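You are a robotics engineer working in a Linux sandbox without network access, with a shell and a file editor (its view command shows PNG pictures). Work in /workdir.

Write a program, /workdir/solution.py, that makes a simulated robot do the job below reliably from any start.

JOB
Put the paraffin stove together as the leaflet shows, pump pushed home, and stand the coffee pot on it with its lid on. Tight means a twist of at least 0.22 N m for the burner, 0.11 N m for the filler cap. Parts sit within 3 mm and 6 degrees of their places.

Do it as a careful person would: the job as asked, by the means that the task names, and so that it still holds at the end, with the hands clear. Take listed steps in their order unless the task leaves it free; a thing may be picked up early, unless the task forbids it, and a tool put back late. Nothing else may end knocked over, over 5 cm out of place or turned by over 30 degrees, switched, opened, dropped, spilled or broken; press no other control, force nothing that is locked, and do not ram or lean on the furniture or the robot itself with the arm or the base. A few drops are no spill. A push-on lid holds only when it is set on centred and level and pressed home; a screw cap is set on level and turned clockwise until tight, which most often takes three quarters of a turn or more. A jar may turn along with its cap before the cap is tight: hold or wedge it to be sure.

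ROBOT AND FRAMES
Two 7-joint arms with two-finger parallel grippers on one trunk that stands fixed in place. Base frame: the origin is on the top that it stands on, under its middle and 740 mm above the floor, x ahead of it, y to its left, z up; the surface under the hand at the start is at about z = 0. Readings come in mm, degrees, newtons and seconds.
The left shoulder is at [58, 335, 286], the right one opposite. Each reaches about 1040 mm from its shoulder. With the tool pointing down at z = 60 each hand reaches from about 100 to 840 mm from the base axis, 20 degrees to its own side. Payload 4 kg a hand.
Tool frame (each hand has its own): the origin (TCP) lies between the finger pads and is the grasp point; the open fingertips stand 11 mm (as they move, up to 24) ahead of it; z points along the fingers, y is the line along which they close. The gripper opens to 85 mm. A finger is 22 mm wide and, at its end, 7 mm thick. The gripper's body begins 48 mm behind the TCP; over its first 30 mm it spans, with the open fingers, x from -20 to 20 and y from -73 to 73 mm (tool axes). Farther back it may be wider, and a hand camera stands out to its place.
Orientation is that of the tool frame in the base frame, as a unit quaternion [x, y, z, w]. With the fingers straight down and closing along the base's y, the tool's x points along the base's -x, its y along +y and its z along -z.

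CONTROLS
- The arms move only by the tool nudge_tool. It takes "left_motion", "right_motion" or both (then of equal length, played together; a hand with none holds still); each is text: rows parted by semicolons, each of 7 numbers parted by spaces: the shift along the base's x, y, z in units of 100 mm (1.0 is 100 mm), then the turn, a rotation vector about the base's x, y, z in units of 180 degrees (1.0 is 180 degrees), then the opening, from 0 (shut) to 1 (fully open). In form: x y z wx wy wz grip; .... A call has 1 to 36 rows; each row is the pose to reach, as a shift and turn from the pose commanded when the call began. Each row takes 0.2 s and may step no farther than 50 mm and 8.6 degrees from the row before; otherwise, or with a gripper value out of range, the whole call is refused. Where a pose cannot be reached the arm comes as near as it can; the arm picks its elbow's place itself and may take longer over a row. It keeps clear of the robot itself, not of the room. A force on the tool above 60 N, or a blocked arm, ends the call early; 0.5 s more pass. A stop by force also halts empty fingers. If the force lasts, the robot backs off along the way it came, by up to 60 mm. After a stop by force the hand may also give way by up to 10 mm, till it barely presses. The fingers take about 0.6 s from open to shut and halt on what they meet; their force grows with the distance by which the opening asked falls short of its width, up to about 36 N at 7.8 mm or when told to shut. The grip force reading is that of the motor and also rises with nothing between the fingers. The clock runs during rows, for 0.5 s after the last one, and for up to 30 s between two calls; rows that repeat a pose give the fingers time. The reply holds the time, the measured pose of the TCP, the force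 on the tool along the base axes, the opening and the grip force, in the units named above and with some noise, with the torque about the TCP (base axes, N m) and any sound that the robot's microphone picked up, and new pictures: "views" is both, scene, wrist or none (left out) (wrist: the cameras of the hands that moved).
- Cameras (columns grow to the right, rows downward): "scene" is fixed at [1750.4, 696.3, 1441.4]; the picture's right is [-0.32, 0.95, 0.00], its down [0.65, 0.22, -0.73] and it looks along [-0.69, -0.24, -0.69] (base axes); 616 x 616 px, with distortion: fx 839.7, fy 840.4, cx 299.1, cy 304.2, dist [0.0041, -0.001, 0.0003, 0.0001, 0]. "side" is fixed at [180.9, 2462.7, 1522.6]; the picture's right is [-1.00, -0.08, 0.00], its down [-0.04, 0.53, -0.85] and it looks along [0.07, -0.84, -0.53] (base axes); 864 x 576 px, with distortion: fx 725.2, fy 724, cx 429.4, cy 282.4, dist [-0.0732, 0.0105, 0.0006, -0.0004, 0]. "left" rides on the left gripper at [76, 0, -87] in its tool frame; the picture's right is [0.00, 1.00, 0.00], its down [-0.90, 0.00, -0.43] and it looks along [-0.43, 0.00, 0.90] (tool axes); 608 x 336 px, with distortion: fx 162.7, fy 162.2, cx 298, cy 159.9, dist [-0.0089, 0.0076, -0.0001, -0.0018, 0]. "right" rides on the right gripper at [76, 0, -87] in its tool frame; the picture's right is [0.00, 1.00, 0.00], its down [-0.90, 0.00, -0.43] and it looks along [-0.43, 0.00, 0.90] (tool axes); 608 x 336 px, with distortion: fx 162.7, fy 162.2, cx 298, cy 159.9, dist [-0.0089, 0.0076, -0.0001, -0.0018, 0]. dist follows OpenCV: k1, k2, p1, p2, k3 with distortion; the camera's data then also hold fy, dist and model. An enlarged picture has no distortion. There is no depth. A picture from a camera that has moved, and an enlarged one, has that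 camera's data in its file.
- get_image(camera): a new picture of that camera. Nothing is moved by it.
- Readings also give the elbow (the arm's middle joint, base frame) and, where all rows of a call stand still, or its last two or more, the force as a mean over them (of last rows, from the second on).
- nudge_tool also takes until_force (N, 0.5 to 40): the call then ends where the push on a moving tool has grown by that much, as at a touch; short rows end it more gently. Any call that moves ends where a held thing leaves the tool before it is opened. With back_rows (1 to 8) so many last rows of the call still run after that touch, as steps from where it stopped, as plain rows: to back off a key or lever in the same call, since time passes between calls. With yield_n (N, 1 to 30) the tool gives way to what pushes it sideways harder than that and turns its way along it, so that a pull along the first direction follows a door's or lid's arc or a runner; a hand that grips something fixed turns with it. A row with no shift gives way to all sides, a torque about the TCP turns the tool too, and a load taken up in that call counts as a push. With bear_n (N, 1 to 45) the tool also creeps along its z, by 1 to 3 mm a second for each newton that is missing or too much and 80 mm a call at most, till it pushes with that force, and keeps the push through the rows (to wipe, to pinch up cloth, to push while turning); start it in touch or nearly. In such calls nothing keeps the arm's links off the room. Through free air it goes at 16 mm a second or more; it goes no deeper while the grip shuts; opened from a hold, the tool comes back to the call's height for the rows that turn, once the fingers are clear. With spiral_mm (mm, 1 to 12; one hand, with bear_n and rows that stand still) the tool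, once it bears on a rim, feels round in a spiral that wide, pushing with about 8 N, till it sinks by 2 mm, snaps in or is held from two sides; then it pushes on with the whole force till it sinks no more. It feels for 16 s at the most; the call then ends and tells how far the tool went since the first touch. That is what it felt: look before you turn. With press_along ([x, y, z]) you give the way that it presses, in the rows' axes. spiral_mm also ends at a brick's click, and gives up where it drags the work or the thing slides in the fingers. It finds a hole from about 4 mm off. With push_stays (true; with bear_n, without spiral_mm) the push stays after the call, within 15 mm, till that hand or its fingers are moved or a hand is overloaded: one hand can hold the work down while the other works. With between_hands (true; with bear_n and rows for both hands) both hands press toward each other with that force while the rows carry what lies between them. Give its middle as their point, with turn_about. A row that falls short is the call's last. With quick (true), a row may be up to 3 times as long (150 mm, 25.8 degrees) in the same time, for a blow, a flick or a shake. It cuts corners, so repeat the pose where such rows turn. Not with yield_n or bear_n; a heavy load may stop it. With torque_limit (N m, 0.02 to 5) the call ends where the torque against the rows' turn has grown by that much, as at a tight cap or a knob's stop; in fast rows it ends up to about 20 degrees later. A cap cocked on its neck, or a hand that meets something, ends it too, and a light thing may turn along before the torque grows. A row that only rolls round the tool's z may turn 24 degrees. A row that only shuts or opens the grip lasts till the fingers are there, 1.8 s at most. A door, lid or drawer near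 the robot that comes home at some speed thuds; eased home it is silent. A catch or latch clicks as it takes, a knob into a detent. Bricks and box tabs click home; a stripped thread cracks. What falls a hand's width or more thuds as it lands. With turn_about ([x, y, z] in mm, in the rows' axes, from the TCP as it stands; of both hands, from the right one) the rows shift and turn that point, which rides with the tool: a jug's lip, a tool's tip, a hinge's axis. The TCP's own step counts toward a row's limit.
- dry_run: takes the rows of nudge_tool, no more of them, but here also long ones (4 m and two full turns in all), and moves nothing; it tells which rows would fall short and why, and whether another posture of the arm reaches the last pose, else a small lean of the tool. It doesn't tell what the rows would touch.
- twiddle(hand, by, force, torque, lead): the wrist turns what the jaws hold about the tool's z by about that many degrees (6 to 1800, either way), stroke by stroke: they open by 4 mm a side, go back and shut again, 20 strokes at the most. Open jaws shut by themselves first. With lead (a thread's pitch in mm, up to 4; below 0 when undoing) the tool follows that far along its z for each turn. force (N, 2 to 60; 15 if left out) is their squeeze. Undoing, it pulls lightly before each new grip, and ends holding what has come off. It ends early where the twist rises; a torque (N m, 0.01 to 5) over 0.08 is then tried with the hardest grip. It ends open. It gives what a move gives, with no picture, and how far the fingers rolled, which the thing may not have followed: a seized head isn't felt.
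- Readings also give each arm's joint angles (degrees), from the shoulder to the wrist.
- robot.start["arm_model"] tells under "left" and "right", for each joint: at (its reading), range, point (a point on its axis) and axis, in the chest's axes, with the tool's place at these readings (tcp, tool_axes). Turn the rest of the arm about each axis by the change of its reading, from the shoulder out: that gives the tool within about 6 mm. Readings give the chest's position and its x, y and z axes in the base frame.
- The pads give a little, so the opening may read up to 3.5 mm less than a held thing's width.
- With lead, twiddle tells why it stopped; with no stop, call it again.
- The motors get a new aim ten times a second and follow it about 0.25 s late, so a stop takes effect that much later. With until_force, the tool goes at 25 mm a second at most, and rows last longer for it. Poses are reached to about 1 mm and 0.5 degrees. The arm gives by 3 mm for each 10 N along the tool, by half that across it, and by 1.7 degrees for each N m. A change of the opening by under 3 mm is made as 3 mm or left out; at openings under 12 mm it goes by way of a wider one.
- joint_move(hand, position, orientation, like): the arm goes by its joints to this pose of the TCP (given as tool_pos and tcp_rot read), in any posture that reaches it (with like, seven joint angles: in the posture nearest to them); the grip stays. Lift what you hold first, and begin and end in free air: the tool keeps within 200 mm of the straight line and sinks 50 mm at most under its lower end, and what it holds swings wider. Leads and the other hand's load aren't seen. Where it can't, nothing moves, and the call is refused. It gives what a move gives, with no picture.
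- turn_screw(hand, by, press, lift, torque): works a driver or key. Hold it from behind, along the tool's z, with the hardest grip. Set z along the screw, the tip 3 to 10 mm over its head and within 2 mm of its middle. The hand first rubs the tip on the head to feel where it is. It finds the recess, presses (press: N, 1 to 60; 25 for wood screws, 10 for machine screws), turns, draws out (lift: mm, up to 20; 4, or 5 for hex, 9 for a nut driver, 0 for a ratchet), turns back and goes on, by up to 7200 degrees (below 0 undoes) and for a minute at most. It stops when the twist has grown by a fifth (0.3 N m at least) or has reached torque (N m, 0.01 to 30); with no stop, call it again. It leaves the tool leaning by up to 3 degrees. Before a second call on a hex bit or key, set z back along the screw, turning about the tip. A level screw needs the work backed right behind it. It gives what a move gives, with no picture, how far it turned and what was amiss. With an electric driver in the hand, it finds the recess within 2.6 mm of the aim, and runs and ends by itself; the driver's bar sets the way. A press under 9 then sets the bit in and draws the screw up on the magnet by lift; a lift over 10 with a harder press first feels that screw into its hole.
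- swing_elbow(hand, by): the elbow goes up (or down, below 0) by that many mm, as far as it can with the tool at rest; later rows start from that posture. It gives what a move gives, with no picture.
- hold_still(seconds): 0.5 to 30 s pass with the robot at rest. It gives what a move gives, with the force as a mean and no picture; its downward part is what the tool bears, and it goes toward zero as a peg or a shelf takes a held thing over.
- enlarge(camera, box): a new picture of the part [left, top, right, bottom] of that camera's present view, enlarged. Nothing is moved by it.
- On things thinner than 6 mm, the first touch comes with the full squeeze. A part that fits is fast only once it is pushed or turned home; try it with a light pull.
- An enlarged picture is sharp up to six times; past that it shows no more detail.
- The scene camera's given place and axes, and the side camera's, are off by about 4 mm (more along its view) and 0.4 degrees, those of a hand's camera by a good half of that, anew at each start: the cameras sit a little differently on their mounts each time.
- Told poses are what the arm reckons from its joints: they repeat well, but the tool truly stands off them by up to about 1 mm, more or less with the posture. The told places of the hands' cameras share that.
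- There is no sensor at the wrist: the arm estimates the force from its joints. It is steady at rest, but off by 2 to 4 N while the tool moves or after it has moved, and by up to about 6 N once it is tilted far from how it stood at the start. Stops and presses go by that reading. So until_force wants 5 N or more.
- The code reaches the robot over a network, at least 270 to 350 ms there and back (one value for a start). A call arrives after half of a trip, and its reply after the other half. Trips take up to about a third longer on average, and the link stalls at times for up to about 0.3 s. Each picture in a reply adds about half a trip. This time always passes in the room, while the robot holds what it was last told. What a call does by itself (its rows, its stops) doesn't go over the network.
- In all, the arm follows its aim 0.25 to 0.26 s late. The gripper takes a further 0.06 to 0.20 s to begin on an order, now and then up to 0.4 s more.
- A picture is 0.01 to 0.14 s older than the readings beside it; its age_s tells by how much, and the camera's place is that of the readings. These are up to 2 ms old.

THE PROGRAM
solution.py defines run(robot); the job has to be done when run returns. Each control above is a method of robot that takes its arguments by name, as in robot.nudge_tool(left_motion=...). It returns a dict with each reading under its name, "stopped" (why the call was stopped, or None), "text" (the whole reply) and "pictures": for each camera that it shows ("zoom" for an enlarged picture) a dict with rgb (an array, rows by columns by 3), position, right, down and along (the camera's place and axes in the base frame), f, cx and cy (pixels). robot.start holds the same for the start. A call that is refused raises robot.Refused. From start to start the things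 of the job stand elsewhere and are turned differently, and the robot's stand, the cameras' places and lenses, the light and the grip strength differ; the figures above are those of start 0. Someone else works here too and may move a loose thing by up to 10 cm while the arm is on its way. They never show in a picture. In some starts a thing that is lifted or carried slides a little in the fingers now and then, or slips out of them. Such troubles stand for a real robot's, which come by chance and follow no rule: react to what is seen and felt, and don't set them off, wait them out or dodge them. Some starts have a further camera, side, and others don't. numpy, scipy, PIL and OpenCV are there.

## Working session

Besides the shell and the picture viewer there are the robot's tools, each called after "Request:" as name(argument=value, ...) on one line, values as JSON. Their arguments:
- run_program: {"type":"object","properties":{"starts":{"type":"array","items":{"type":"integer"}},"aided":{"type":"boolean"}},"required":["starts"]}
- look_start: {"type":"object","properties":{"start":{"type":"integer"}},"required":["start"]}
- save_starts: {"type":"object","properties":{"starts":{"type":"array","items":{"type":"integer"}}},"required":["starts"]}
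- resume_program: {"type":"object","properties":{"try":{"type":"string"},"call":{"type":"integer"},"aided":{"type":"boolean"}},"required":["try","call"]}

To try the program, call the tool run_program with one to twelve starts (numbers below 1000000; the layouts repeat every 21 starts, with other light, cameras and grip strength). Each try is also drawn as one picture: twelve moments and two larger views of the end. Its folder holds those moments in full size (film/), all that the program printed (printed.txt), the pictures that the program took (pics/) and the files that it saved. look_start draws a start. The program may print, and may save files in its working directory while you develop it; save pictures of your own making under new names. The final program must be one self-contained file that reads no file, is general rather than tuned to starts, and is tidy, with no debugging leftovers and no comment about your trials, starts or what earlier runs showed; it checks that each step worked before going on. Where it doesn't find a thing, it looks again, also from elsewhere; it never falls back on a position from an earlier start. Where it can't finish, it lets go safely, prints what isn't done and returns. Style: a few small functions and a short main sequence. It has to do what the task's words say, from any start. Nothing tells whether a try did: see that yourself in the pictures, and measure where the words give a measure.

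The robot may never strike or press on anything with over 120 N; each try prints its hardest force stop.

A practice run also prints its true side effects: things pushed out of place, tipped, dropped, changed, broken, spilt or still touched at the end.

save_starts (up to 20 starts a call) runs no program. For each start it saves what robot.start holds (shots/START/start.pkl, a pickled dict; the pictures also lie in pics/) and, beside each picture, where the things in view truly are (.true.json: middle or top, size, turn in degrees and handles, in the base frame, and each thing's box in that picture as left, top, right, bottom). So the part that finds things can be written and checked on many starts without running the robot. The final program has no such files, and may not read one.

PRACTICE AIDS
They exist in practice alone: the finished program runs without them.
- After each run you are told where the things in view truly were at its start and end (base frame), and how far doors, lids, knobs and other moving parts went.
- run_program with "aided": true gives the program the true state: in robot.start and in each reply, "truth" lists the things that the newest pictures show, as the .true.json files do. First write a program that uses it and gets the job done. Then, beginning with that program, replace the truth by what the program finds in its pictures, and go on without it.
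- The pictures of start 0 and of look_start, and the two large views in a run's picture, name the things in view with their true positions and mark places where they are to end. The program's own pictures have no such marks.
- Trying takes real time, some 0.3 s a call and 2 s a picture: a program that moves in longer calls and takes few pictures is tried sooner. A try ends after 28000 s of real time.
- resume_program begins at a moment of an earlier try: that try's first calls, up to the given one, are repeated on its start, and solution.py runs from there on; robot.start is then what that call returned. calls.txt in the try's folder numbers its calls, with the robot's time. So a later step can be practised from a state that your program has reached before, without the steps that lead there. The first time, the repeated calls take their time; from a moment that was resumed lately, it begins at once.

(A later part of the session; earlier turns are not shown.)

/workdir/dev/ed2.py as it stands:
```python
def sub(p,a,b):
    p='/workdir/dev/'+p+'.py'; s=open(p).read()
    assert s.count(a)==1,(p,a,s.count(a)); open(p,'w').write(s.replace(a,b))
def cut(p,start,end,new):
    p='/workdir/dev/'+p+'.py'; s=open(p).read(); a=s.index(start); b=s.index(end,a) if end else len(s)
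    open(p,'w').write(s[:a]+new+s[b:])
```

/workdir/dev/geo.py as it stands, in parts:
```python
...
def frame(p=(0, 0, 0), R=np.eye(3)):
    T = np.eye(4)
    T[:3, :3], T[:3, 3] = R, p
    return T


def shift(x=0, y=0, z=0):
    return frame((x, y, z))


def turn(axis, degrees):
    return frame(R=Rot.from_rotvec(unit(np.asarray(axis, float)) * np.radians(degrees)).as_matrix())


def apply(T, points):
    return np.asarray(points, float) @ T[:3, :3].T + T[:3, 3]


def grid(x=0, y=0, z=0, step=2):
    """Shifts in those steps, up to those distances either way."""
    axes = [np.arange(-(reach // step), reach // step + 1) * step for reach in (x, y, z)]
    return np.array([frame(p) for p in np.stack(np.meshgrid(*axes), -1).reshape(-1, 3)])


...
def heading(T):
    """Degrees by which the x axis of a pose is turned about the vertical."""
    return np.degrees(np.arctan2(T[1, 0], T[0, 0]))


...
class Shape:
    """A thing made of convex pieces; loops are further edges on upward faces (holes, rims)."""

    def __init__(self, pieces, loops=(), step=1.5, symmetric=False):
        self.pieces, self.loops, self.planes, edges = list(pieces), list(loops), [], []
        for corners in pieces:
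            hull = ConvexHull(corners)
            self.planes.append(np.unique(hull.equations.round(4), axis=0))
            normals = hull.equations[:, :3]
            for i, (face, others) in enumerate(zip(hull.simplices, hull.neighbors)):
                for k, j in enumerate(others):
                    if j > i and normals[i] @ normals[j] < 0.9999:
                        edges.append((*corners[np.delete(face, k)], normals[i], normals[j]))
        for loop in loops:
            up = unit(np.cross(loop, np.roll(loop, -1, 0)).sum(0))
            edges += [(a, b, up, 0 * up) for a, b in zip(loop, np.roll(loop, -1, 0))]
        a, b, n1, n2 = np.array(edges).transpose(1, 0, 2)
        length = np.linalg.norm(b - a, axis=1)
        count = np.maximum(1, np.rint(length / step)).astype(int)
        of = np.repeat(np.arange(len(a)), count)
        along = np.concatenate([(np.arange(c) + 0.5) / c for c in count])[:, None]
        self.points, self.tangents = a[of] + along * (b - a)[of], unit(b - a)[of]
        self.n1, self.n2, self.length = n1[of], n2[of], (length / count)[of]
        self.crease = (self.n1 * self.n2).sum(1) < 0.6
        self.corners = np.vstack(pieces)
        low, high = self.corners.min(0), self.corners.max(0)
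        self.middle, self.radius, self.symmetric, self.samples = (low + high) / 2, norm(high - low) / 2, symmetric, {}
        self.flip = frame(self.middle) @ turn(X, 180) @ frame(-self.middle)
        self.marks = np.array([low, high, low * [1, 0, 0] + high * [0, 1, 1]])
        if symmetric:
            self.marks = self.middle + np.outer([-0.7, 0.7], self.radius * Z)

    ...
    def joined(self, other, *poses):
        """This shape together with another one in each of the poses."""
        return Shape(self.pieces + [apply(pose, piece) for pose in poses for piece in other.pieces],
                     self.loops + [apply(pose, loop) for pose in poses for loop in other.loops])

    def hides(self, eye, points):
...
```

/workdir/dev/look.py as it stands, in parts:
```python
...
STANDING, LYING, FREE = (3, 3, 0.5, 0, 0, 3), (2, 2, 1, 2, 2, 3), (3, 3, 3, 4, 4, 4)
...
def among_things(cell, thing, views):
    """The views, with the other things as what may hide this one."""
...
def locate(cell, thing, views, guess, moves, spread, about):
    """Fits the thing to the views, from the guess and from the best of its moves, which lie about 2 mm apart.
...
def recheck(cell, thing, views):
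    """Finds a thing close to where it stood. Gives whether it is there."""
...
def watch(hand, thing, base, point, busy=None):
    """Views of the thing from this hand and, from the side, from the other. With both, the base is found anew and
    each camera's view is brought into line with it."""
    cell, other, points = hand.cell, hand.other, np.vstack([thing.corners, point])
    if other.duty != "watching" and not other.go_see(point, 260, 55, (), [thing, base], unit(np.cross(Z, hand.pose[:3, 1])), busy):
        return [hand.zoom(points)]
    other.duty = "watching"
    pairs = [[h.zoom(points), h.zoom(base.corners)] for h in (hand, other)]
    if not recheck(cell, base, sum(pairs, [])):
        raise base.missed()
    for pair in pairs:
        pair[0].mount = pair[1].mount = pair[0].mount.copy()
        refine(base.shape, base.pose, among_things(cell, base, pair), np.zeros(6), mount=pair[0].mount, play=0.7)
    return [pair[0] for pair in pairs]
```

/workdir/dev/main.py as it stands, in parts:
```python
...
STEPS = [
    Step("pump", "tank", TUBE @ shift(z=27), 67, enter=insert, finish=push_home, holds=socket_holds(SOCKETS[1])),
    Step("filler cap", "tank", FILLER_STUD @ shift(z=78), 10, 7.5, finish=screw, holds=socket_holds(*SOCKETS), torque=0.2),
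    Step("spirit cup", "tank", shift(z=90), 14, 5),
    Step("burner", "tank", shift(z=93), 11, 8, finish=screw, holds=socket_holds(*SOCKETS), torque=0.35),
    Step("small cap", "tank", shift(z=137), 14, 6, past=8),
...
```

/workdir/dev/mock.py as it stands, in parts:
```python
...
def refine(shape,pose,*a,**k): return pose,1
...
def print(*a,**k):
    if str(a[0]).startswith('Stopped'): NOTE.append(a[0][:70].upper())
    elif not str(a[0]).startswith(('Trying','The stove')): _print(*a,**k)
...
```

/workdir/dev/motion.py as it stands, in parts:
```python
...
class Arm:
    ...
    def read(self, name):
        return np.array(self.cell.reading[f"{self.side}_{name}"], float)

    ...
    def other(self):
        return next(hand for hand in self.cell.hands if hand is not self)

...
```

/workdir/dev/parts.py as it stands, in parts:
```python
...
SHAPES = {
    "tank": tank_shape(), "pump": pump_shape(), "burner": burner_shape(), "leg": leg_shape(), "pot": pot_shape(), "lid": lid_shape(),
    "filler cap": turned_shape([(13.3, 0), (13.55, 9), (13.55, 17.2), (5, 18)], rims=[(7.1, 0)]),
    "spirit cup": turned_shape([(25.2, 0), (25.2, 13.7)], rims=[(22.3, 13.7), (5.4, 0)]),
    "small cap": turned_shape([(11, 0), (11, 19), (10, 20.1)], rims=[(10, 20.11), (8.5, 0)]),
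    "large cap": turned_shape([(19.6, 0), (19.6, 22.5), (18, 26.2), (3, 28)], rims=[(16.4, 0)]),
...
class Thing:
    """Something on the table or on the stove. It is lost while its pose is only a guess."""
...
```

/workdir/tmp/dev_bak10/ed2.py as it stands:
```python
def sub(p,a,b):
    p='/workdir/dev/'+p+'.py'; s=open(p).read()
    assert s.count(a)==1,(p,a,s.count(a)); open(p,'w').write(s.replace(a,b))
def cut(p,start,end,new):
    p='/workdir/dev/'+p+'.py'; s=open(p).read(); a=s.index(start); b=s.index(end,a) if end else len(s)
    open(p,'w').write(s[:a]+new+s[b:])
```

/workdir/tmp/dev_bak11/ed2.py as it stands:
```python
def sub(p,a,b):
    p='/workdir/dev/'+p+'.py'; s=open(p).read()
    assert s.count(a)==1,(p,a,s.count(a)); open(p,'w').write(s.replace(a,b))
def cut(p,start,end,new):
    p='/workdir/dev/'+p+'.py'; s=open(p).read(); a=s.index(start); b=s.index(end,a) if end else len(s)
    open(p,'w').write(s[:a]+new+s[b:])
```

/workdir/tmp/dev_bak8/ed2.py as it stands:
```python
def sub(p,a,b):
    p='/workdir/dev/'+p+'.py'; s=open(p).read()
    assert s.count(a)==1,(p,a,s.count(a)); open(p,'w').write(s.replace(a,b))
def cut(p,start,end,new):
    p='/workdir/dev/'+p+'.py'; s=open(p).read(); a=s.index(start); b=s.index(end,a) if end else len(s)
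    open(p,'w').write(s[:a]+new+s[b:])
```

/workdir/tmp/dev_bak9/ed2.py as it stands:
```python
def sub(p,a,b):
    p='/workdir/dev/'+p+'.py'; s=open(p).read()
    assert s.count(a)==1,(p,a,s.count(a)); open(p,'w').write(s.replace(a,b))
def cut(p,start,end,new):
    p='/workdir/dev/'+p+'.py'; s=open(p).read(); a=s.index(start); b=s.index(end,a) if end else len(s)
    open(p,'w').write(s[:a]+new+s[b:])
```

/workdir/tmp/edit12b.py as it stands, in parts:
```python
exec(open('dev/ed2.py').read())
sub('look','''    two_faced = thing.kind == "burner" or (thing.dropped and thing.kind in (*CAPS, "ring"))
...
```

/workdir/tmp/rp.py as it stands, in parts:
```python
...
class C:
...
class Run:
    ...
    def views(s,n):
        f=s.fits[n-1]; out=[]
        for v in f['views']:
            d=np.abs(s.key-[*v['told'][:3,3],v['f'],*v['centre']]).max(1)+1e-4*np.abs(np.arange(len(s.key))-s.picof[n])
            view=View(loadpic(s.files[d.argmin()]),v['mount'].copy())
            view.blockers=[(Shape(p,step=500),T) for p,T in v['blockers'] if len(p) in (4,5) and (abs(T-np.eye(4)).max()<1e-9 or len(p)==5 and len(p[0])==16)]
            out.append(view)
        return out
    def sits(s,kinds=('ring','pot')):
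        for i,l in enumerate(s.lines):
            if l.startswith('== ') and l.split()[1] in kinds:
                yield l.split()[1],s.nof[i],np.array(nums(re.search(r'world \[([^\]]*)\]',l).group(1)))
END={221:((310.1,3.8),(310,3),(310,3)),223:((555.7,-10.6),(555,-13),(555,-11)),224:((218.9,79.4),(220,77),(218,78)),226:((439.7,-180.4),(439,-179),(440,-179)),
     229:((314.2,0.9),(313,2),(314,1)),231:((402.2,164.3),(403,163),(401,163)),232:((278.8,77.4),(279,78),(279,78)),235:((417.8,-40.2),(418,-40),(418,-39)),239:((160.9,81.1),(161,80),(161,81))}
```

```bash
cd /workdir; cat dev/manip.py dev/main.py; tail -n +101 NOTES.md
```

```text
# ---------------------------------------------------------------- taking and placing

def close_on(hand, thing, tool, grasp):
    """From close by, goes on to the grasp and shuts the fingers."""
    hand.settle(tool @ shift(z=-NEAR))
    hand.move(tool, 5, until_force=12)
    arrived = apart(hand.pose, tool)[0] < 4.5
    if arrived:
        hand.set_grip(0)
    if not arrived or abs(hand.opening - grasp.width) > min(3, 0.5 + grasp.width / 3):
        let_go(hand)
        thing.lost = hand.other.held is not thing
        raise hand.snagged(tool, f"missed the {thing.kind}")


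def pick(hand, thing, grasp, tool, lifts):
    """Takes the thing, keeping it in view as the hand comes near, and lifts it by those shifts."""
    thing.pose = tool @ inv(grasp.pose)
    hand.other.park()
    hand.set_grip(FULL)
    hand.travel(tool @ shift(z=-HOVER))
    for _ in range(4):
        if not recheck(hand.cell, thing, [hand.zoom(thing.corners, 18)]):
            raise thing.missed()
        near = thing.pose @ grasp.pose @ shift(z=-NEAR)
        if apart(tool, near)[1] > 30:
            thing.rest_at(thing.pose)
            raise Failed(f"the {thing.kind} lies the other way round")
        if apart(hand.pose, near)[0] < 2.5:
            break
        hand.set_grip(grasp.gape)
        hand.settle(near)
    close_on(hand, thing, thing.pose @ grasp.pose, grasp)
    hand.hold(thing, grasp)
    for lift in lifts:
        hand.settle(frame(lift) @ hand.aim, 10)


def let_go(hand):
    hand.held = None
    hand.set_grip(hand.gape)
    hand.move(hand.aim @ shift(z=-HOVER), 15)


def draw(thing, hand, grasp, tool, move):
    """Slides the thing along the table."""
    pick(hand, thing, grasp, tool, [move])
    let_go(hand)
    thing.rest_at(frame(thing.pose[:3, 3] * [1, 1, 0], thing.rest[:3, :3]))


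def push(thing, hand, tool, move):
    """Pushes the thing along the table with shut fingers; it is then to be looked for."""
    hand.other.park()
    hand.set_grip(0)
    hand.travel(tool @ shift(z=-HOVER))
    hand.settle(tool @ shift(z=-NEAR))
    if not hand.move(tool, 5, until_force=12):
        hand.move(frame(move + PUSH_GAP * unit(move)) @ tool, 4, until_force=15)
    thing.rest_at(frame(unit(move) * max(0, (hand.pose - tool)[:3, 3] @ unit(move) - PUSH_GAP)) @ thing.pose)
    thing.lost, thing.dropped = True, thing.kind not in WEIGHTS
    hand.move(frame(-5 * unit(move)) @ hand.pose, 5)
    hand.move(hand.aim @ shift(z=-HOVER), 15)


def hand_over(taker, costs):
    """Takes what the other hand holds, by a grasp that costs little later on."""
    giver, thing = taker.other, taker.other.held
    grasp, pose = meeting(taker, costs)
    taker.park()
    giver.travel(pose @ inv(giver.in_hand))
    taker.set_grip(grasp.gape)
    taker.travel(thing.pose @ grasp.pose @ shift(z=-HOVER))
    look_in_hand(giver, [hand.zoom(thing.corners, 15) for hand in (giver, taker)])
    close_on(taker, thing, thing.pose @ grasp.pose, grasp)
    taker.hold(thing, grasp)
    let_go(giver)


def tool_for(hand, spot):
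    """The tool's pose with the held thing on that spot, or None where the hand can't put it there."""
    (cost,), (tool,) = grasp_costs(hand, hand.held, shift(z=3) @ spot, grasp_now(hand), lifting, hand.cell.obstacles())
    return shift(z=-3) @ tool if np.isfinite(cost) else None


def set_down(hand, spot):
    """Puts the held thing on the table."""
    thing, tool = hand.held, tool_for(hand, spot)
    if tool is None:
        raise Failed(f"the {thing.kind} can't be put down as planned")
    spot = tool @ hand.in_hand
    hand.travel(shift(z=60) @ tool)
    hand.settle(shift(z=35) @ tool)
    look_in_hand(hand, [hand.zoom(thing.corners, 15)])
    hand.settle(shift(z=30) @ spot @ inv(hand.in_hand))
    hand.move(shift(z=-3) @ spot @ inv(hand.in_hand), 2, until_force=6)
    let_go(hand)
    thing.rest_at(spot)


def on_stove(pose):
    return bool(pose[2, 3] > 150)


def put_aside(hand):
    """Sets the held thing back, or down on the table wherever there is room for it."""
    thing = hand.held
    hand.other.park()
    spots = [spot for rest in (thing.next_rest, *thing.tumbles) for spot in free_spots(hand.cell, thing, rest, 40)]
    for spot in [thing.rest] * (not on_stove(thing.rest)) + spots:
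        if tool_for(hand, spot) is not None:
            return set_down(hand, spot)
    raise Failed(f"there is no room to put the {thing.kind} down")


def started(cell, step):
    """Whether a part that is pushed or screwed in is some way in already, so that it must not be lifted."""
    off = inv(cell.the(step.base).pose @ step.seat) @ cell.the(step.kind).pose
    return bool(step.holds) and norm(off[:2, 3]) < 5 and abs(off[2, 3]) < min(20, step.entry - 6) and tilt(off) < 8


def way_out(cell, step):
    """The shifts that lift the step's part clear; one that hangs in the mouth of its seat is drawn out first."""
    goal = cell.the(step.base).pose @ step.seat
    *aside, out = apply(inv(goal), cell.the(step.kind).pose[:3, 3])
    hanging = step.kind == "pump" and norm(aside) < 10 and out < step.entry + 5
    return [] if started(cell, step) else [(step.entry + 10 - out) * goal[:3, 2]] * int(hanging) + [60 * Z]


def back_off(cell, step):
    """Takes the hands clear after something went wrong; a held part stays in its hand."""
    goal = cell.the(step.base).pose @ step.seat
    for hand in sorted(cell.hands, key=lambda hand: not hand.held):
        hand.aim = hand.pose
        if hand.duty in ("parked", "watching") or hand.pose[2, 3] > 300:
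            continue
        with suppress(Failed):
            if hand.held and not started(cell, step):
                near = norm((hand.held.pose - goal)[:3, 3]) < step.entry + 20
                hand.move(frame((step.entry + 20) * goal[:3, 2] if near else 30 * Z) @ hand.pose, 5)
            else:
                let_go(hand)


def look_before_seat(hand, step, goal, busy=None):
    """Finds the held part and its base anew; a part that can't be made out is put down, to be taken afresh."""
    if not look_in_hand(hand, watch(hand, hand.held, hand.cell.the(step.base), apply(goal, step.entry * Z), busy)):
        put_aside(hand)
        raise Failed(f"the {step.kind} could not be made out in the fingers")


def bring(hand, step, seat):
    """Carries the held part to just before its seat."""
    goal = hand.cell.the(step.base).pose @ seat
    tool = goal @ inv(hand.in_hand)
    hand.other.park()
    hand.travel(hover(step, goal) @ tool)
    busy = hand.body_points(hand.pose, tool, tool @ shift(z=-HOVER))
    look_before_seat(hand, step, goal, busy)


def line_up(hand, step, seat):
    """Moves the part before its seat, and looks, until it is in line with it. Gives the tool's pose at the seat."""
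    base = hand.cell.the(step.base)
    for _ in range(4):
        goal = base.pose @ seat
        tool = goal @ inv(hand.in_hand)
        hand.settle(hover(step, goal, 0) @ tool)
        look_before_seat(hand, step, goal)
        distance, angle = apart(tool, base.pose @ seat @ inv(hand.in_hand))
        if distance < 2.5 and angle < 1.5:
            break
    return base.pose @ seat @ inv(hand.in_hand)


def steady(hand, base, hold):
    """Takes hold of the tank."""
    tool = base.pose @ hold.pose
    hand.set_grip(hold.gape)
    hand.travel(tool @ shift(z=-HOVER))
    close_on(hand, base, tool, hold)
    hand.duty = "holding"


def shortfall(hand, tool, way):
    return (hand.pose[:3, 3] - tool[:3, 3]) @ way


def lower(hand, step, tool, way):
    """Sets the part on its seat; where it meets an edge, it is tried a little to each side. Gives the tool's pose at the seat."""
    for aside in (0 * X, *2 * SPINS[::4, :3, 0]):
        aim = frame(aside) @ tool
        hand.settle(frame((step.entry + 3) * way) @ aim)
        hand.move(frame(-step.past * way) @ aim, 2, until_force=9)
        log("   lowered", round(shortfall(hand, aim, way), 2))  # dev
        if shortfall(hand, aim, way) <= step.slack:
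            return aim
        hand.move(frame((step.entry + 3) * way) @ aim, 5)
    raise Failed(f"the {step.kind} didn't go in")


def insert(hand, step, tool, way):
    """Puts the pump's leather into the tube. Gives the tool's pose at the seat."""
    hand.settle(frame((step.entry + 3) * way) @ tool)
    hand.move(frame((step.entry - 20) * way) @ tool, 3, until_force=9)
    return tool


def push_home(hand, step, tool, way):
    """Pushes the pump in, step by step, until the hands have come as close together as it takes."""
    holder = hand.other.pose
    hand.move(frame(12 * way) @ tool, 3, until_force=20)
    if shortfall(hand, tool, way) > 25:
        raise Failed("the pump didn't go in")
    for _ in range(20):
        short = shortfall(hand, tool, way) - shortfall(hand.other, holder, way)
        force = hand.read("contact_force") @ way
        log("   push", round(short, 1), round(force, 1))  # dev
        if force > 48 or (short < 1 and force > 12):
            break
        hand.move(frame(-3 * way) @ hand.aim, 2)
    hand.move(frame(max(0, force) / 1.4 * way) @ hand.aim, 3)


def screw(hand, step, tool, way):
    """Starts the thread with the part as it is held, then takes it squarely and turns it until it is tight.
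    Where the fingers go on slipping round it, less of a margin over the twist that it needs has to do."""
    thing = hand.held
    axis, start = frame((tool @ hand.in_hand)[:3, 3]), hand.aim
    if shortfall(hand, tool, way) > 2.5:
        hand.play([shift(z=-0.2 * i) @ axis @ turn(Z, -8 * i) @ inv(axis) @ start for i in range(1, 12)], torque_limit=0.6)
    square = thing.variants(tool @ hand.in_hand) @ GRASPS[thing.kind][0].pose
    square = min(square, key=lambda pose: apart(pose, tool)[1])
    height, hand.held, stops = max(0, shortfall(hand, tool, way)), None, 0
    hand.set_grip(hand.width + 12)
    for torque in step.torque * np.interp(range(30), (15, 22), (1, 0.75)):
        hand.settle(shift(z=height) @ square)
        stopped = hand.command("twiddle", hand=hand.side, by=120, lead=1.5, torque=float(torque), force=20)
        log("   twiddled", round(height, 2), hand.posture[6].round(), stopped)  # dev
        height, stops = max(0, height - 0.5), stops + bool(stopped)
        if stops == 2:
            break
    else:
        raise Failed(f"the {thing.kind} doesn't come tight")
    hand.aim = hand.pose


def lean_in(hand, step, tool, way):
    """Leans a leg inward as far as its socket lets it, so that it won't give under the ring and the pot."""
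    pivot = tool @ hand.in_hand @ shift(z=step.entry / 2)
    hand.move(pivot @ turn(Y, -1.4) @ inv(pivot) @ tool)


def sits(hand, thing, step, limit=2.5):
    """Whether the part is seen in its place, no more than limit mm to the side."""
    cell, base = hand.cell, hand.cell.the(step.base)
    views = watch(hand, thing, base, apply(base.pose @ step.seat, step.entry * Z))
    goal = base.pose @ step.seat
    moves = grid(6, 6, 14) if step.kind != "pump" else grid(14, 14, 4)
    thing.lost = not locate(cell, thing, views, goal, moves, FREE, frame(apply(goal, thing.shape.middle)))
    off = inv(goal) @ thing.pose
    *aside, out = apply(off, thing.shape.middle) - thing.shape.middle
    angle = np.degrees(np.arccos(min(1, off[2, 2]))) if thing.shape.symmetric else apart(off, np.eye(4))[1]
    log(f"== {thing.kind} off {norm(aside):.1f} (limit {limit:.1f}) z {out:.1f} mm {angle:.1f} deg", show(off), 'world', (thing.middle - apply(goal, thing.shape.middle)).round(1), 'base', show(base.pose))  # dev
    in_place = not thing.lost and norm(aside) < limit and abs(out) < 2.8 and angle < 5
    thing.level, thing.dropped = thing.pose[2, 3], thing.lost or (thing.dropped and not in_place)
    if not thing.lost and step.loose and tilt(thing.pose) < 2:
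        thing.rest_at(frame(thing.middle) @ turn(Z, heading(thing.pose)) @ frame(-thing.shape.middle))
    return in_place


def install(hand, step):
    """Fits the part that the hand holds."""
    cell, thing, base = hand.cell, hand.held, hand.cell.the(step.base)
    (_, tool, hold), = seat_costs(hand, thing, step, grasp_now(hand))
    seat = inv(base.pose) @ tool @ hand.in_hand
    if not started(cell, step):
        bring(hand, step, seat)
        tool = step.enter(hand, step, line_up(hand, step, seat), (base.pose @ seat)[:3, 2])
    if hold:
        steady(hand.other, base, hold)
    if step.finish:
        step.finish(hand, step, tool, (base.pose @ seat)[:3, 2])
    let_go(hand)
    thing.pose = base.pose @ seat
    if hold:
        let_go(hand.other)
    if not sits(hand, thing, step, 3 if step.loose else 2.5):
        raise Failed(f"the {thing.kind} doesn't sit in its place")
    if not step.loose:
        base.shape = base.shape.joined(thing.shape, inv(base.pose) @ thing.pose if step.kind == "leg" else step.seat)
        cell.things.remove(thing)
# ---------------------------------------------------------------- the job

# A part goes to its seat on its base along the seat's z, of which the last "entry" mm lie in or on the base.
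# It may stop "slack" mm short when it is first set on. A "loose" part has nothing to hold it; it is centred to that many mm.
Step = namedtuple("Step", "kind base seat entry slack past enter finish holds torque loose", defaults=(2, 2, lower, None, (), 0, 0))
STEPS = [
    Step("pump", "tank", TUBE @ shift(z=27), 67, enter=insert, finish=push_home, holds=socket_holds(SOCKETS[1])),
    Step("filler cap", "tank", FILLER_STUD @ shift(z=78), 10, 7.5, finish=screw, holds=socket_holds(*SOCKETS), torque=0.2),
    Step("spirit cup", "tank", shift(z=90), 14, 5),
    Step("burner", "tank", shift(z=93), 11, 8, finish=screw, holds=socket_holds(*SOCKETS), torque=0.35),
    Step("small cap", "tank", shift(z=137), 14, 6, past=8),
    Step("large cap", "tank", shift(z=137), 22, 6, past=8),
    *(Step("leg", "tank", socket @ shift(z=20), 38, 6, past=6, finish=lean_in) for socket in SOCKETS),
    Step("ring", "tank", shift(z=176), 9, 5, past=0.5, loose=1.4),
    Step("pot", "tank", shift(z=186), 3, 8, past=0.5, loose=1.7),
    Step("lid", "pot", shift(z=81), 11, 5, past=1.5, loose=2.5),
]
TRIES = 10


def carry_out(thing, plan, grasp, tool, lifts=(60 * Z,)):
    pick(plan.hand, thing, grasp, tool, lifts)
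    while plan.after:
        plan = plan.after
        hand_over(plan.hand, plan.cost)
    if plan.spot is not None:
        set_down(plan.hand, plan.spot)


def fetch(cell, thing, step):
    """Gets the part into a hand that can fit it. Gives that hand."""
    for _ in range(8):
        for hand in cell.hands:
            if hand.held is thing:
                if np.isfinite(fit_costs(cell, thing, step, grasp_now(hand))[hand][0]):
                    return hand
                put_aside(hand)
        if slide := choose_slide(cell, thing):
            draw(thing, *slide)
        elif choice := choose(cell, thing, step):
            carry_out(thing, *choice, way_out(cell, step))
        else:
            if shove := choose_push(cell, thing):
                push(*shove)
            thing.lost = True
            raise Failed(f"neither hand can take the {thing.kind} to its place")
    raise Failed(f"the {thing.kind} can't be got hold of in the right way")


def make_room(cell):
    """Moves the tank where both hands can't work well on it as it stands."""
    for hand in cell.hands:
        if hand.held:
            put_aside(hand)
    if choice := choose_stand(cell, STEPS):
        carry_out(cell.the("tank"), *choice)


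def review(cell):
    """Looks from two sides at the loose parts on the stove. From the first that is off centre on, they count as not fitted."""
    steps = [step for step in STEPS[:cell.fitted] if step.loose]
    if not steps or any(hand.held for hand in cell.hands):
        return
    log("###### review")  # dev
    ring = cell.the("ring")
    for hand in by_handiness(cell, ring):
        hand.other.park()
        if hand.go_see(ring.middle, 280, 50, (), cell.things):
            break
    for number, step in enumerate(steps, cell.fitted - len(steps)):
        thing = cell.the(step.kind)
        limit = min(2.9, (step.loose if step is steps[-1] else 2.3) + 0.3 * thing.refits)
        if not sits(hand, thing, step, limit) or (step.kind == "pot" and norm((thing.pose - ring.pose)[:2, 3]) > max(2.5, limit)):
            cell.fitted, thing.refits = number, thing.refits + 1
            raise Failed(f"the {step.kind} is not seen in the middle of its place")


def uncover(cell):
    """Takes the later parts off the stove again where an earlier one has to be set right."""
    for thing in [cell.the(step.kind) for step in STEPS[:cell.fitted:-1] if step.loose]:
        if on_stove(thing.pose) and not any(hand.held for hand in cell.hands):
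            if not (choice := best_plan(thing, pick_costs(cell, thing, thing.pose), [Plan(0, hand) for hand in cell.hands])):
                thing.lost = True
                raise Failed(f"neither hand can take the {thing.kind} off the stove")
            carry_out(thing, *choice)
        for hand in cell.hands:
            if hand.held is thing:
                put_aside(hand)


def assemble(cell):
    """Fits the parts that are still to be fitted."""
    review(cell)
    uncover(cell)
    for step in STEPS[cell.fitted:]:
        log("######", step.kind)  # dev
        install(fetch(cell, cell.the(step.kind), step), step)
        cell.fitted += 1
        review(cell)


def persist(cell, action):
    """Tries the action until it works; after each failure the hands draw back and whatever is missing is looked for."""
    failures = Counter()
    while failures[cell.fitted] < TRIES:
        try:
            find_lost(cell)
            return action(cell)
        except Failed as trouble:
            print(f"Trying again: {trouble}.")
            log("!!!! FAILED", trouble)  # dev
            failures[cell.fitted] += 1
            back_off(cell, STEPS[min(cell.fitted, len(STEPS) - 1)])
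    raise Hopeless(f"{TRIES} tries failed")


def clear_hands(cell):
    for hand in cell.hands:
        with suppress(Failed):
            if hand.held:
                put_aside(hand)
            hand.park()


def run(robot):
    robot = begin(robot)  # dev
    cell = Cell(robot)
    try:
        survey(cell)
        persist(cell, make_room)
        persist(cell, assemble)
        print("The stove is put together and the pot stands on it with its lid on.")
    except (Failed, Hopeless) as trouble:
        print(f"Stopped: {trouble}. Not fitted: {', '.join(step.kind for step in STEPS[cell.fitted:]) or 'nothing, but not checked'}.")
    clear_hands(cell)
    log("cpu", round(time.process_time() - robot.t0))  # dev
```

```bash
cd /workdir; cat tmp/rp.py; echo ------; cat tmp/rp3.py; echo -----; cat dev/devrun.py; ls runs | tail -12; df -h /workdir | tail -1
```

```text
exec(open('/workdir/dev/lib.py').read())
import re
LOG=open('/dev/null','w')
def keep(*a): pass
def nums(s): return [float(x) for x in s.split()]
def P(a,b): return frame(nums(a),Rot.from_euler('ZYX',nums(b),degrees=True).as_matrix())
class C:
    hands=[]
    def the(s,k): return next(t for t in s.things if t.kind==k)
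class Run:
    def __init__(s,run):
        s.d=f'/workdir/runs/{run}'; s.fits=[]
        with open(s.d+'/fits.pkl','rb') as f:
            while True:
                try: s.fits.append(pickle.load(f))
                except EOFError: break
        fs=sorted(glob.glob(s.d+'/pics/*_zoom.json'),key=lambda f:int(os.path.basename(f).split('_')[0]))
        J=[json.load(open(f)) for f in fs]; s.files=[f[:-5] for f in fs]; s.key=np.array([[*j['position'],j['f'],j['cx'],j['cy']] for j in J])
        s.lines=open(s.d+'/log.txt').read().split('\n')
        # fit number of every line
        n=0; s.nof=[]; s.picof={}; k=0
        for l in s.lines:
            if ' enlarge ' in l: k+=1
            if l.startswith(('   located','   mount')): n+=1; s.picof[n]=k
            s.nof.append(n)
        s.mounts=[P(a,b) for a,b in re.findall(r'mount \[([^\]]*)\] ypr \[([^\]]*)\]','\n'.join(s.lines))]
        shape=SHAPES['tank']; legs=[P(*re.search(r'deg \[([^\]]*)\] ypr \[([^\]]*)\]',l).groups()) for i,l in enumerate(s.lines) if l.startswith('== leg') and 'FAILED' not in s.lines[i+1]]
        s.legs=legs
        for i,st in enumerate(STEPS[:9]):
            shape=shape.joined(SHAPES[st.kind],st.seat@legs[i-6] if st.kind=='leg' else st.seat)
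        s.stove=shape
    def views(s,n):
        f=s.fits[n-1]; out=[]
        for v in f['views']:
            d=np.abs(s.key-[*v['told'][:3,3],v['f'],*v['centre']]).max(1)+1e-4*np.abs(np.arange(len(s.key))-s.picof[n])
            view=View(loadpic(s.files[d.argmin()]),v['mount'].copy())
            view.blockers=[(Shape(p,step=500),T) for p,T in v['blockers'] if len(p) in (4,5) and (abs(T-np.eye(4)).max()<1e-9 or len(p)==5 and len(p[0])==16)]
            out.append(view)
        return out
    def sits(s,kinds=('ring','pot')):
        for i,l in enumerate(s.lines):
            if l.startswith('== ') and l.split()[1] in kinds:
                yield l.split()[1],s.nof[i],np.array(nums(re.search(r'world \[([^\]]*)\]',l).group(1)))
END={221:((310.1,3.8),(310,3),(310,3)),223:((555.7,-10.6),(555,-13),(555,-11)),224:((218.9,79.4),(220,77),(218,78)),226:((439.7,-180.4),(439,-179),(440,-179)),
     229:((314.2,0.9),(313,2),(314,1)),231:((402.2,164.3),(403,163),(401,163)),232:((278.8,77.4),(279,78),(279,78)),235:((417.8,-40.2),(418,-40),(418,-39)),239:((160.9,81.1),(161,80),(161,81))}
------
exec(open('/workdir/tmp/rp.py').read())
RIGID=SHAPES['tank']
for st in STEPS[:2]+STEPS[3:4]: RIGID=RIGID.joined(SHAPES[st.kind],st.seat)
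def measure(R,kind,n,others,variant):
    V=R.views(n-1); base=Thing('tank',R.fits[n-2]['pose']); base.shape=R.stove
    thing=Thing(kind,R.fits[n-1]['pose']); cell=C(); cell.things=[base,thing]+[Thing(k,p) for k,p in others.items() if k!=kind]
    if variant['rigid']:
        base.shape=RIGID; cell.things+=[Thing('leg',base.pose@STEPS[6+i].seat@R.legs[i]) for i in range(3)]+[Thing('spirit cup',base.pose@STEPS[2].seat)]
    pairs=[V[:2],V[2:]] if len(V)==4 else [V]; info=[]
    for pair in pairs:
        m0=pair[0].mount.copy(); pair[0].mount=pair[1].mount=m0.copy()
        for reach,play in variant['steps']:
            sc=refine(base.shape,base.pose,among_things(cell,base,pair),np.zeros(6),reach,mount=pair[0].mount,play=play)[1]
        d=inv(m0)@pair[0].mount; info.append(f'{sc:.2f}/{norm(d[:3,3]):.1f}')
    goal=base.pose@shift(z=176 if kind=='ring' else 186); mid=apply(goal,thing.shape.middle)
    sc=locate(cell,thing,[p[0] for p in pairs],goal,grid(6,6,14),FREE,frame(mid))
    joint=thing.middle-mid; H=np.zeros((2,2)); b=np.zeros(2); per=[]
    for v in among_things(cell,thing,[p[0] for p in pairs]):
        level=shift(*joint[:2])@goal@turn(Z,heading(inv(goal)@thing.pose))
        p=refine(thing.shape,level,[v],(3,3,0,0,0,3),3)[0]; d=(apply(p,thing.shape.middle)-mid)[:2]
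        ray=unit(v.pose[:3,3]-mid); a=np.cross(Z,ray)[:2]; Wt=np.outer(a,a)+variant.get('w',0.05)*np.eye(2); H+=Wt; b+=Wt@d
        per.append((np.degrees(np.arctan2(ray[1],ray[0])),np.degrees(np.arccos(ray[2])),*d))
    return joint,np.linalg.solve(H,b),per,info
VAR=[dict(steps=[(2,.7)],rigid=0),dict(steps=[(6,.7),(2,.3)],rigid=0),dict(steps=[(6,.7),(2,.3)],rigid=1)]
if len(sys.argv)>1:
  for s in map(int,sys.argv[1:]):
    R=Run(f'035_start{s}'); e=np.array(END[s]); print(s,'true ring',e[1]-e[0],'pot',e[2]-e[0]+apply(turn(Z,heading(R.fits[-3]['pose'])),[0.6,0,0])[:2]); 
    S=list(R.sits())
    for j,(kind,n,w) in enumerate(S):
        if j<len(S)-9: continue
        others={}
        if kind=='pot': others['ring']=[R.fits[m-1]['pose'] for k,m,_ in S[:j] if k=='ring'][-1]
        elif j and j+1<len(S) and S[j+1][0]=='pot' and S[j+1][1]-n<=2: others['pot']=R.fits[S[j+1][1]-1]['pose']
        res=[measure(R,kind,n,others,v) for v in VAR]
        print(f'  {kind:4s} {n}',*[f'| {r[0][:2].round(1)} > {r[1].round(1)}' for i,r in enumerate(res)],'|',*[f'az{p[0]:.0f} sl{p[1]:.0f} ({p[2]:.1f},{p[3]:.1f})' for p in res[2][2]],flush=True)
-----
# ---- development only
LOG = None
def log(*a):
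    print(*a, file=LOG, flush=True)
LAX = False
class Counted:
    def __init__(self, robot):
        self.robot, self.n, self.start, self.Refused, self.t0 = robot, 0, robot.start, robot.Refused, time.process_time()
        self.seen = {}
    def __getattr__(self, name):
        def call(**a):
            self.n += 1
            try: r = getattr(self.robot, name)(**a)
            except self.Refused as e:
                log(f'#{self.n} {name} REFUSED {e}'); raise
            sides = [s for s in ('left', 'right') if f'{s}_motion' in a or a.get('hand') == s]
            opts = {k: v for k, v in a.items() if k not in ('left_motion', 'right_motion', 'position', 'orientation', 'like', 'hand')}
            extra = [l for l in r.get('text', '').split('\n') if l and not l.startswith(('time:', 'left_', 'right_', 'chest ', 'head pan', 'hardest press', 'stops so far', 'left joints allow', 'right joints allow', 'truth'))]
            if name == 'enlarge': extra = []
            if name == 'dry_run': sides, extra = [], extra[:2]
            log(f'#{self.n} t={r.get("time")} {name} {opts or ""}', *[f'{s[0].upper()} p={r[s + "_tool_pos"]} F={r[s + "_contact_force"]} T={r[s + "_ft_torque"]} w={r[s + "_opening"]} g={r[s + "_finger_force"]}' + (f' q={np.round(r[s + "_joint angles"]).astype(int).tolist()}' if name == 'joint_move' else '') for s in sides], ' | '.join(extra)[:420])
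            for t in r.get('truth') or []:
                key = t['name'] if t['name'] != 'stove leg' else None; v = (*t['centre'], t['tilt'], t['yaw'] if 'tank' in t['name'] or 'coffee pot' == t['name'][-10:] or not key else 0)
                if v not in self.seen.get(key, [])[-(1 if key else 9):]:
                    self.seen.setdefault(key, []).append(v); log('#0 T', t['name'], *(int(x) for x in v))
            return r
        return call
def at(t, dx=0, z=0, dyaw=0): return shift(t['centre'][0], t['centre'][1], z) @ turn(Z, t['yaw'] + dyaw) @ shift(dx)
def truth_poses(T):
    W = {}
    for t in T:
        n = t['name']
        simple = {'spirit cup': 'spirit cup', 'small burner cap': 'small cap', 'large burner cap': 'large cap', 'filler cap': 'filler cap', 'burner peg': 'peg', 'pot ring': 'ring', 'coffee pot lid': 'lid', 'copper coffee pot': 'pot', 'stove leaflet': 'leaflet'}
        if n in simple: W[simple[n]] = at(t)
        elif n == 'stove tank': W['tank'] = at(t, 2.5)
        elif n == 'pump plunger': W['pump'] = at(t, -48, 20, -90) @ turn(Y, 90); W['pump rest'] = at(t, 0, 0, -90)
        elif n == 'burner': W['burner'] = frame(t['centre']) @ turn(Y, t['tilt']) @ shift(z=-29)
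        elif n == 'leg stand': W['leg stand'] = at(t, 0, 0, -90)
    if 'leg stand' not in W:
        L = [t for t in T if t['name'] == 'stove leg']; t = dict(L[0], centre=np.mean([l['centre'] for l in L], 0)); W['leg stand'] = at(t, 6)
    return W
def layout_of(start):
    A = pickle.load(open('/workdir/tmp/allth.pkl', 'rb'))
    k = min(A, key=lambda k: sum(norm(np.subtract(t['centre'], A[k][t['name']]['centre'])) if t['name'] in A[k] else 100 for t in start['truth'] if t['name'] != 'stove leg'))
    return k, list(A[k].values())
def truth_world(cell, T):
    W = truth_poses(T)
    cell.things = [Thing(k, p) for k, p in W.items()] + [Thing('leg', W['leg stand'] @ p) for p in LEG_PLACES]
    if 'peg' in W:
        P = W['peg']; cell.wall = np.r_[P[:2, 1], P[:2, 1] @ P[:2, 3] + 575]
def save(cell, name):
    robot = cell.robot; cell.robot = None; pics = cell.reading.pop('pictures', None)
    pickle.dump(cell, open(f'ck_{name}_{robot.n}.pkl', 'wb')); cell.robot = robot
    log(f'==== checkpoint {name} call {robot.n} cpu {time.process_time() - robot.t0:.0f}')
def restore(robot, pattern):
    f = sorted(glob.glob('/workdir/runs/' + pattern))[-1]
    cell = pickle.load(open(f, 'rb')); cell.robot = robot; robot.n = int(f.split('_')[-1][:-4]); cell.reading.update(robot.start)
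    for h in cell.hands:
        if not hasattr(h, 'aim'): h.aim = h.pose
    return cell
def begin(robot):
    global LOG
    import __main__
    for c in (Cell, Hand, Arm, Thing, Shape, View):
        c.__module__ = '__main__'; setattr(__main__, c.__name__, c)
    LOG = open('log.txt', 'w')
    return Counted(robot)
SHOT = [0]
def keep(name, views, items):
    SHOT[0] += 1
    with open('fits.pkl', 'ab') as f:
        pickle.dump(dict(n=SHOT[0], kind=name, pose=items[0][1], pieces=len(items[0][0].pieces), views=[dict(told=v.told, mount=v.mount.copy(), f=v.f, centre=v.centre, blockers=[(s.pieces, p) for s, p in v.blockers if len(s.pieces) < 12]) for v in views]), f)
    sheet([overlay(v, items) for v in views], f'fit{SHOT[0]:03d}_{name.replace(" ", "_")}.jpg')
034_start215
034_start217
034_start219
035_start221
035_start223
035_start224
035_start226
035_start229
035_start231
035_start232
035_start235
035_start239
/dev/vda        252G   13G   69G  16% /
```

```bash
cd /workdir; rm -rf tmp/dev_bak12; cp -r dev tmp/dev_bak12
cat > tmp/edit13.py <<'EOF'
exec(open('dev/ed2.py').read())
sub('geo', '''    """A thing made of convex pieces; loops are further edges on upward faces (holes, rims)."""

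    def __init__(self, pieces, loops=(), step=1.5, symmetric=False):
        self.pieces, self.loops, self.planes, edges = list(pieces), list(loops), [], []
        for corners in pieces:
            hull = ConvexHull(corners)
            self.planes.append(np.unique(hull.equations.round(4), axis=0))
            normals = hull.equations[:, :3]
''', '''    """A thing made of convex pieces; loops are further edges on upward faces (holes, rims).
    Shaky pieces take up room and hide things, but their edges are not relied on."""

    def __init__(self, firm, loops=(), step=1.5, symmetric=False, shaky=()):
        self.firm, self.shaky, self.pieces, self.loops, edges = list(firm), list(shaky), [*firm, *shaky], list(loops), []
        self.planes = [np.unique(ConvexHull(corners).equations.round(4), axis=0) for corners in self.pieces]
        for corners in firm:
            hull = ConvexHull(corners)
            normals = hull.equations[:, :3]
''')
sub('geo', "self.corners = np.vstack(pieces)", "self.corners = np.vstack(self.pieces)")
sub('geo', '''        return Shape(self.pieces + [apply(pose, piece) for pose in poses for piece in other.pieces],
                     self.loops + [apply(pose, loop) for pose in poses for loop in other.loops])
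''', '''        return Shape(self.firm + [apply(pose, piece) for pose in poses for piece in other.pieces],
                     self.loops + [apply(pose, loop) for pose in poses for loop in other.loops], shaky=self.shaky)

    def carrying(self, other, pose):
        """This shape together with another one that may sway about that pose."""
        return Shape(self.firm, self.loops, shaky=self.shaky + [apply(pose, piece) for piece in other.pieces])
''')
sub('manip', '''        base.shape = base.shape.joined(thing.shape, inv(base.pose) @ thing.pose if step.kind == "leg" else step.seat)
''', '''        base.shape = base.shape.carrying(thing.shape, inv(base.pose) @ thing.pose) if step.kind == "leg" else base.shape.joined(thing.shape, step.seat)
''')
sub('look', '''        refine(base.shape, base.pose, among_things(cell, base, pair), np.zeros(6), mount=pair[0].mount, play=0.7)
''', '''        for reach, play in ((6, 0.7), (2, 0.3)):
            refine(base.shape, base.pose, among_things(cell, base, pair), np.zeros(6), reach, mount=pair[0].mount, play=play)
''')
EOF
python3 tmp/edit13.py
cat > tmp/rp4.py <<'EOF'
exec(open('/workdir/tmp/rp.py').read())
def build(R, firm):
    shape=SHAPES['tank']
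    for i,st in enumerate(STEPS[:9]):
        pose=st.seat@R.legs[i-6] if st.kind=='leg' else st.seat
        shape=shape.joined(SHAPES[st.kind],pose) if st.kind in firm else shape.carrying(SHAPES[st.kind],pose)
    return shape
def measure(R,kind,n,others,shape,steps):
    V=R.views(n-1); base=Thing('tank',R.fits[n-2]['pose']); base.shape=shape
    thing=Thing(kind,R.fits[n-1]['pose']); cell=C(); cell.things=[base,thing]+[Thing(k,p) for k,p in others.items() if k!=kind]
    pairs=[V[:2],V[2:]] if len(V)==4 else [V]
    ok=recheck(cell,base,V)
    for pair in pairs:
        m0=pair[0].mount.copy(); pair[0].mount=pair[1].mount=m0.copy()
        for reach,play in steps:
            sc=refine(base.shape,base.pose,among_things(cell,base,pair),np.zeros(6),reach,mount=pair[0].mount,play=play)[1]
    goal=base.pose@shift(z=176 if kind=='ring' else 186); mid=apply(goal,thing.shape.middle)
    s2=locate(cell,thing,[p[0] for p in pairs],goal,grid(6,6,14),FREE,frame(mid))
    return (thing.middle-mid)[:2],sc
A=('pump','filler cap','burner'); B=A+('spirit cup','small cap','large cap'); L=B+('leg',)
two=[(6,.7),(2,.3)]
VAR=[(L,[(2,.7)]),(A,two),(B,two),(B,[(6,.7),(2,.7)]),(B,[(4,.4),(2,.2)])]
err=[]
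for s in map(int,sys.argv[1:]):
    R=Run(f'035_start{s}'); e=np.array(END[s]); T={'ring':e[1]-e[0],'pot':e[2]-e[0]+apply(turn(Z,heading(R.fits[-3]['pose'])),[0.6,0,0])[:2]}
    print(s,'true',{k:v.round(1) for k,v in T.items()}); shapes=[build(R,v[0]) for v in VAR]
    S=list(R.sits())
    for j,(kind,n,w) in enumerate(S):
        if j<len(S)-4: continue
        others={}
        if kind=='pot': others['ring']=[R.fits[m-1]['pose'] for k,m,_ in S[:j] if k=='ring'][-1]
        elif j and j+1<len(S) and S[j+1][0]=='pot' and S[j+1][1]-n<=2: others['pot']=R.fits[S[j+1][1]-1]['pose']
        res=[measure(R,kind,n,others,sh,v[1]) for sh,v in zip(shapes,VAR)]
        print(f'  {kind:4s} {n}',*[f'| {(r[0]-T[kind]).round(1)} {r[1]:.2f}' for r in res],flush=True)
        err.append([norm(r[0]-T[kind]) for r in res])
err=np.array(err); print('rms',np.sqrt((err**2).mean(0)).round(2),'max',err.max(0).round(2))
EOF
(OMP_NUM_THREADS=1 python3 tmp/rp4.py 221 223 224 226 > tmp/o1.txt 2>&1 &  OMP_NUM_THREADS=1 python3 tmp/rp4.py 229 231 232 235 239 > tmp/o2.txt 2>&1; wait); cat tmp/o1.txt tmp/o2.txt
```

```text
221 true {'ring': array([-0.1, -0.8]), 'pot': array([-0.3, -1.4])}
  ring 110 | [0.5 0.1] 0.62 | [ 0.6 -0.2] 0.62 | [ 0.8 -0.2] 0.60 | [ 0.8 -0.2] 0.60 | [ 0.7 -0.3] 0.60
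  pot  112 | [0.  0.8] 0.66 | [0.3 0.4] 0.65 | [0.3 0.2] 0.64 | [0.4 0.3] 0.64 | [0.2 0.2] 0.64
  ring 122 | [0.4 0.4] 0.63 | [ 0.6 -0.2] 0.60 | [ 0.6 -0. ] 0.59 | [0.6 0.1] 0.59 | [ 0.5 -0.1] 0.59
  pot  124 | [0.3 0.8] 0.63 | [ 0.7 -0.2] 0.60 | [ 0.7 -0. ] 0.59 | [ 0.8 -0.1] 0.59 | [0.5 0. ] 0.59
223 true {'ring': array([-0.7, -2.4]), 'pot': array([-0.1, -0.6])}
  ring 186 | [-0.2  1.2] 0.54 | [0.5 1.2] 0.53 | [0.5 1.1] 0.49 | [0.6 1.2] 0.50 | [0.7 0.9] 0.49
  pot  188 | [-1.2  0.8] 0.57 | [0.3 0.6] 0.55 | [0.  0.7] 0.53 | [0. 1.] 0.53 | [0.1 0.4] 0.52
  ring 198 | [0.4 0.7] 0.55 | [0.5 0.2] 0.52 | [0.5 0.2] 0.53 | [0.4 0.2] 0.53 | [0.5 0.2] 0.52
  pot  200 | [-0.7  0.4] 0.55 | [-0.7 -0.1] 0.51 | [-0.8 -0. ] 0.51 | [-0.9  0. ] 0.51 | [-0.7 -0. ] 0.50
224 true {'ring': array([ 1.1, -2.4]), 'pot': array([-0.5, -1.8])}
  ring 178 | [0.2 1.5] 0.54 | [-0.6  0.1] 0.62 | [-0.6  0.1] 0.62 | [-0.6  0.2] 0.63 | [-0.6  0.1] 0.62
  pot  180 | [-0.1  1.4] 0.57 | [-1.2 -0. ] 0.66 | [-1.2 -0. ] 0.66 | [-1.1 -0. ] 0.67 | [-1.2  0. ] 0.66
  ring 190 | [-0.6  1.7] 0.62 | [-0.4 -0.3] 0.65 | [-0.6 -0. ] 0.63 | [-0.8  0.1] 0.64 | [-0.5 -0.1] 0.62
  pot  192 | [-1.   2.5] 0.63 | [-0.8  0.1] 0.65 | [-1.1  0.4] 0.64 | [-1.3  0.5] 0.64 | [-0.8  0.3] 0.64
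226 true {'ring': array([-0.7,  1.4]), 'pot': array([0.3, 2. ])}
  ring 134 | [ 0.2 -0.1] 0.60 | [0.1 0.2] 0.67 | [0.3 0.2] 0.66 | [0.4 0.2] 0.66 | [0.2 0.3] 0.66
  pot  136 | [ 0.1 -0.7] 0.61 | [-0.1 -0.5] 0.67 | [ 0.2 -0.5] 0.67 | [ 0.3 -0.6] 0.67 | [ 0.  -0.3] 0.67
  ring 146 | [-0.2  0.3] 0.59 | [-0.2  0.3] 0.57 | [-0.2  0.3] 0.57 | [-0.2 -0. ] 0.58 | [-0.3  0.6] 0.56
  pot  148 | [ 0.2 -0.2] 0.63 | [-0.4  0.1] 0.59 | [-0.4  0.1] 0.59 | [-0.3 -0.1] 0.59 | [-0.4  0.2] 0.59
rms [1.19 0.7  0.74 0.81 0.67] max [2.65 1.34 1.22 1.39 1.24]
229 true {'ring': array([-1.2,  1.1]), 'pot': array([-0.4, -0.5])}
  ring 108 | [ 0.4 -0.6] 0.63 | [ 0.4 -0.1] 0.62 | [0.4 0. ] 0.61 | [0.4 0.1] 0.61 | [ 0.3 -0.1] 0.61
  pot  110 | [0.2 0.3] 0.65 | [0.2 0.9] 0.62 | [0.1 1. ] 0.62 | [0.1 1. ] 0.62 | [0.1 0.9] 0.62
  ring 120 | [ 0.3 -0.6] 0.60 | [ 0.5 -0.5] 0.58 | [ 0.3 -0.2] 0.58 | [ 0.3 -0.1] 0.59 | [ 0.3 -0.4] 0.58
  pot  122 | [ 0.4 -0. ] 0.63 | [0.5 0.3] 0.58 | [0.4 0.6] 0.60 | [0.4 0.7] 0.60 | [0.5 0.4] 0.59
231 true {'ring': array([ 0.8, -1.3]), 'pot': array([-1.6, -1.7])}
  ring 115 | [0.3 0.4] 0.60 | [0.5 0.4] 0.62 | [0.6 0.2] 0.62 | [0.7 0.1] 0.62 | [0.6 0.3] 0.62
  pot  117 | [1.4 1.4] 0.63 | [1.5 1.3] 0.62 | [1.6 1.2] 0.63 | [1.6 1.2] 0.63 | [1.6 1.2] 0.63
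  ring 127 | [0.1 0.3] 0.64 | [0.1 0.4] 0.63 | [0.4 0.7] 0.60 | [0.4 1.1] 0.61 | [0.2 0.5] 0.59
  pot  129 | [1.3 0.8] 0.68 | [1.2 0.9] 0.64 | [1.3 1. ] 0.63 | [1.2 0.8] 0.63 | [1.4 1. ] 0.62
232 true {'ring': array([0.2, 0.6]), 'pot': array([0.8, 0.6])}
  ring 125 | [-0.2 -0.7] 0.68 | [ 0.2 -0. ] 0.67 | [ 0.4 -0.2] 0.65 | [ 0.6 -0.2] 0.66 | [ 0.2 -0.2] 0.64
  pot  127 | [-1.5 -0.7] 0.70 | [-0.9  0.2] 0.67 | [-0.8  0.1] 0.66 | [-0.6  0.3] 0.67 | [-0.9  0. ] 0.66
  ring 137 | [-0.2 -0.6] 0.70 | [-0.2 -0.3] 0.69 | [ 0.2 -0.3] 0.68 | [ 0.2 -0.4] 0.68 | [ 0.1 -0.3] 0.67
  pot  139 | [-1.7 -0.8] 0.72 | [-1.5 -0.2] 0.70 | [-1.3 -0.2] 0.69 | [-1.3 -0.3] 0.69 | [-1.3 -0.2] 0.68
235 true {'ring': array([0.2, 0.2]), 'pot': array([0.8, 1.2])}
  ring 124 | [-0.   0.1] 0.67 | [0.6 0.5] 0.65 | [0.5 0.5] 0.65 | [0.5 0.5] 0.65 | [0.6 0.5] 0.65
  pot  126 | [-1.8 -0.3] 0.69 | [-1.   0.2] 0.64 | [-0.9  0.2] 0.65 | [-0.9  0.2] 0.65 | [-1.   0.2] 0.64
  ring 136 | [0.1 0.7] 0.62 | [-0.   0.6] 0.59 | [-0.1  0.6] 0.61 | [-0.   0.6] 0.61 | [-0.1  0.6] 0.60
  pot  138 | [-1.3  0.4] 0.63 | [-1.3  0.2] 0.58 | [-1.4  0.3] 0.60 | [-1.3  0.3] 0.60 | [-1.5  0.1] 0.60
239 true {'ring': array([ 0.1, -1.1]), 'pot': array([ 0.5, -0.5])}
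  ring 183 | [-0.6  0.6] 0.64 | [-0.3  0.9] 0.62 | [-0.4  1. ] 0.63 | [-0.4  1. ] 0.63 | [-0.3  0.9] 0.63
  pot  185 | [-1.2  1.1] 0.65 | [-1.1  1.6] 0.62 | [-1.1  1.7] 0.63 | [-1.2  1.7] 0.63 | [-1.   1.6] 0.63
  ring 195 | [-0.4  0.6] 0.63 | [-0.   0.9] 0.60 | [0.1 0.8] 0.61 | [0.  0.8] 0.61 | [0.2 0.9] 0.61
  pot  197 | [-1.4  0.8] 0.65 | [-0.7  1.5] 0.63 | [-0.6  1.4] 0.62 | [-0.7  1.3] 0.63 | [-0.5  1.4] 0.62
rms [1.16 1.09 1.1  1.1  1.09] max [1.96 1.98 2.03 2.07 2.04]
```

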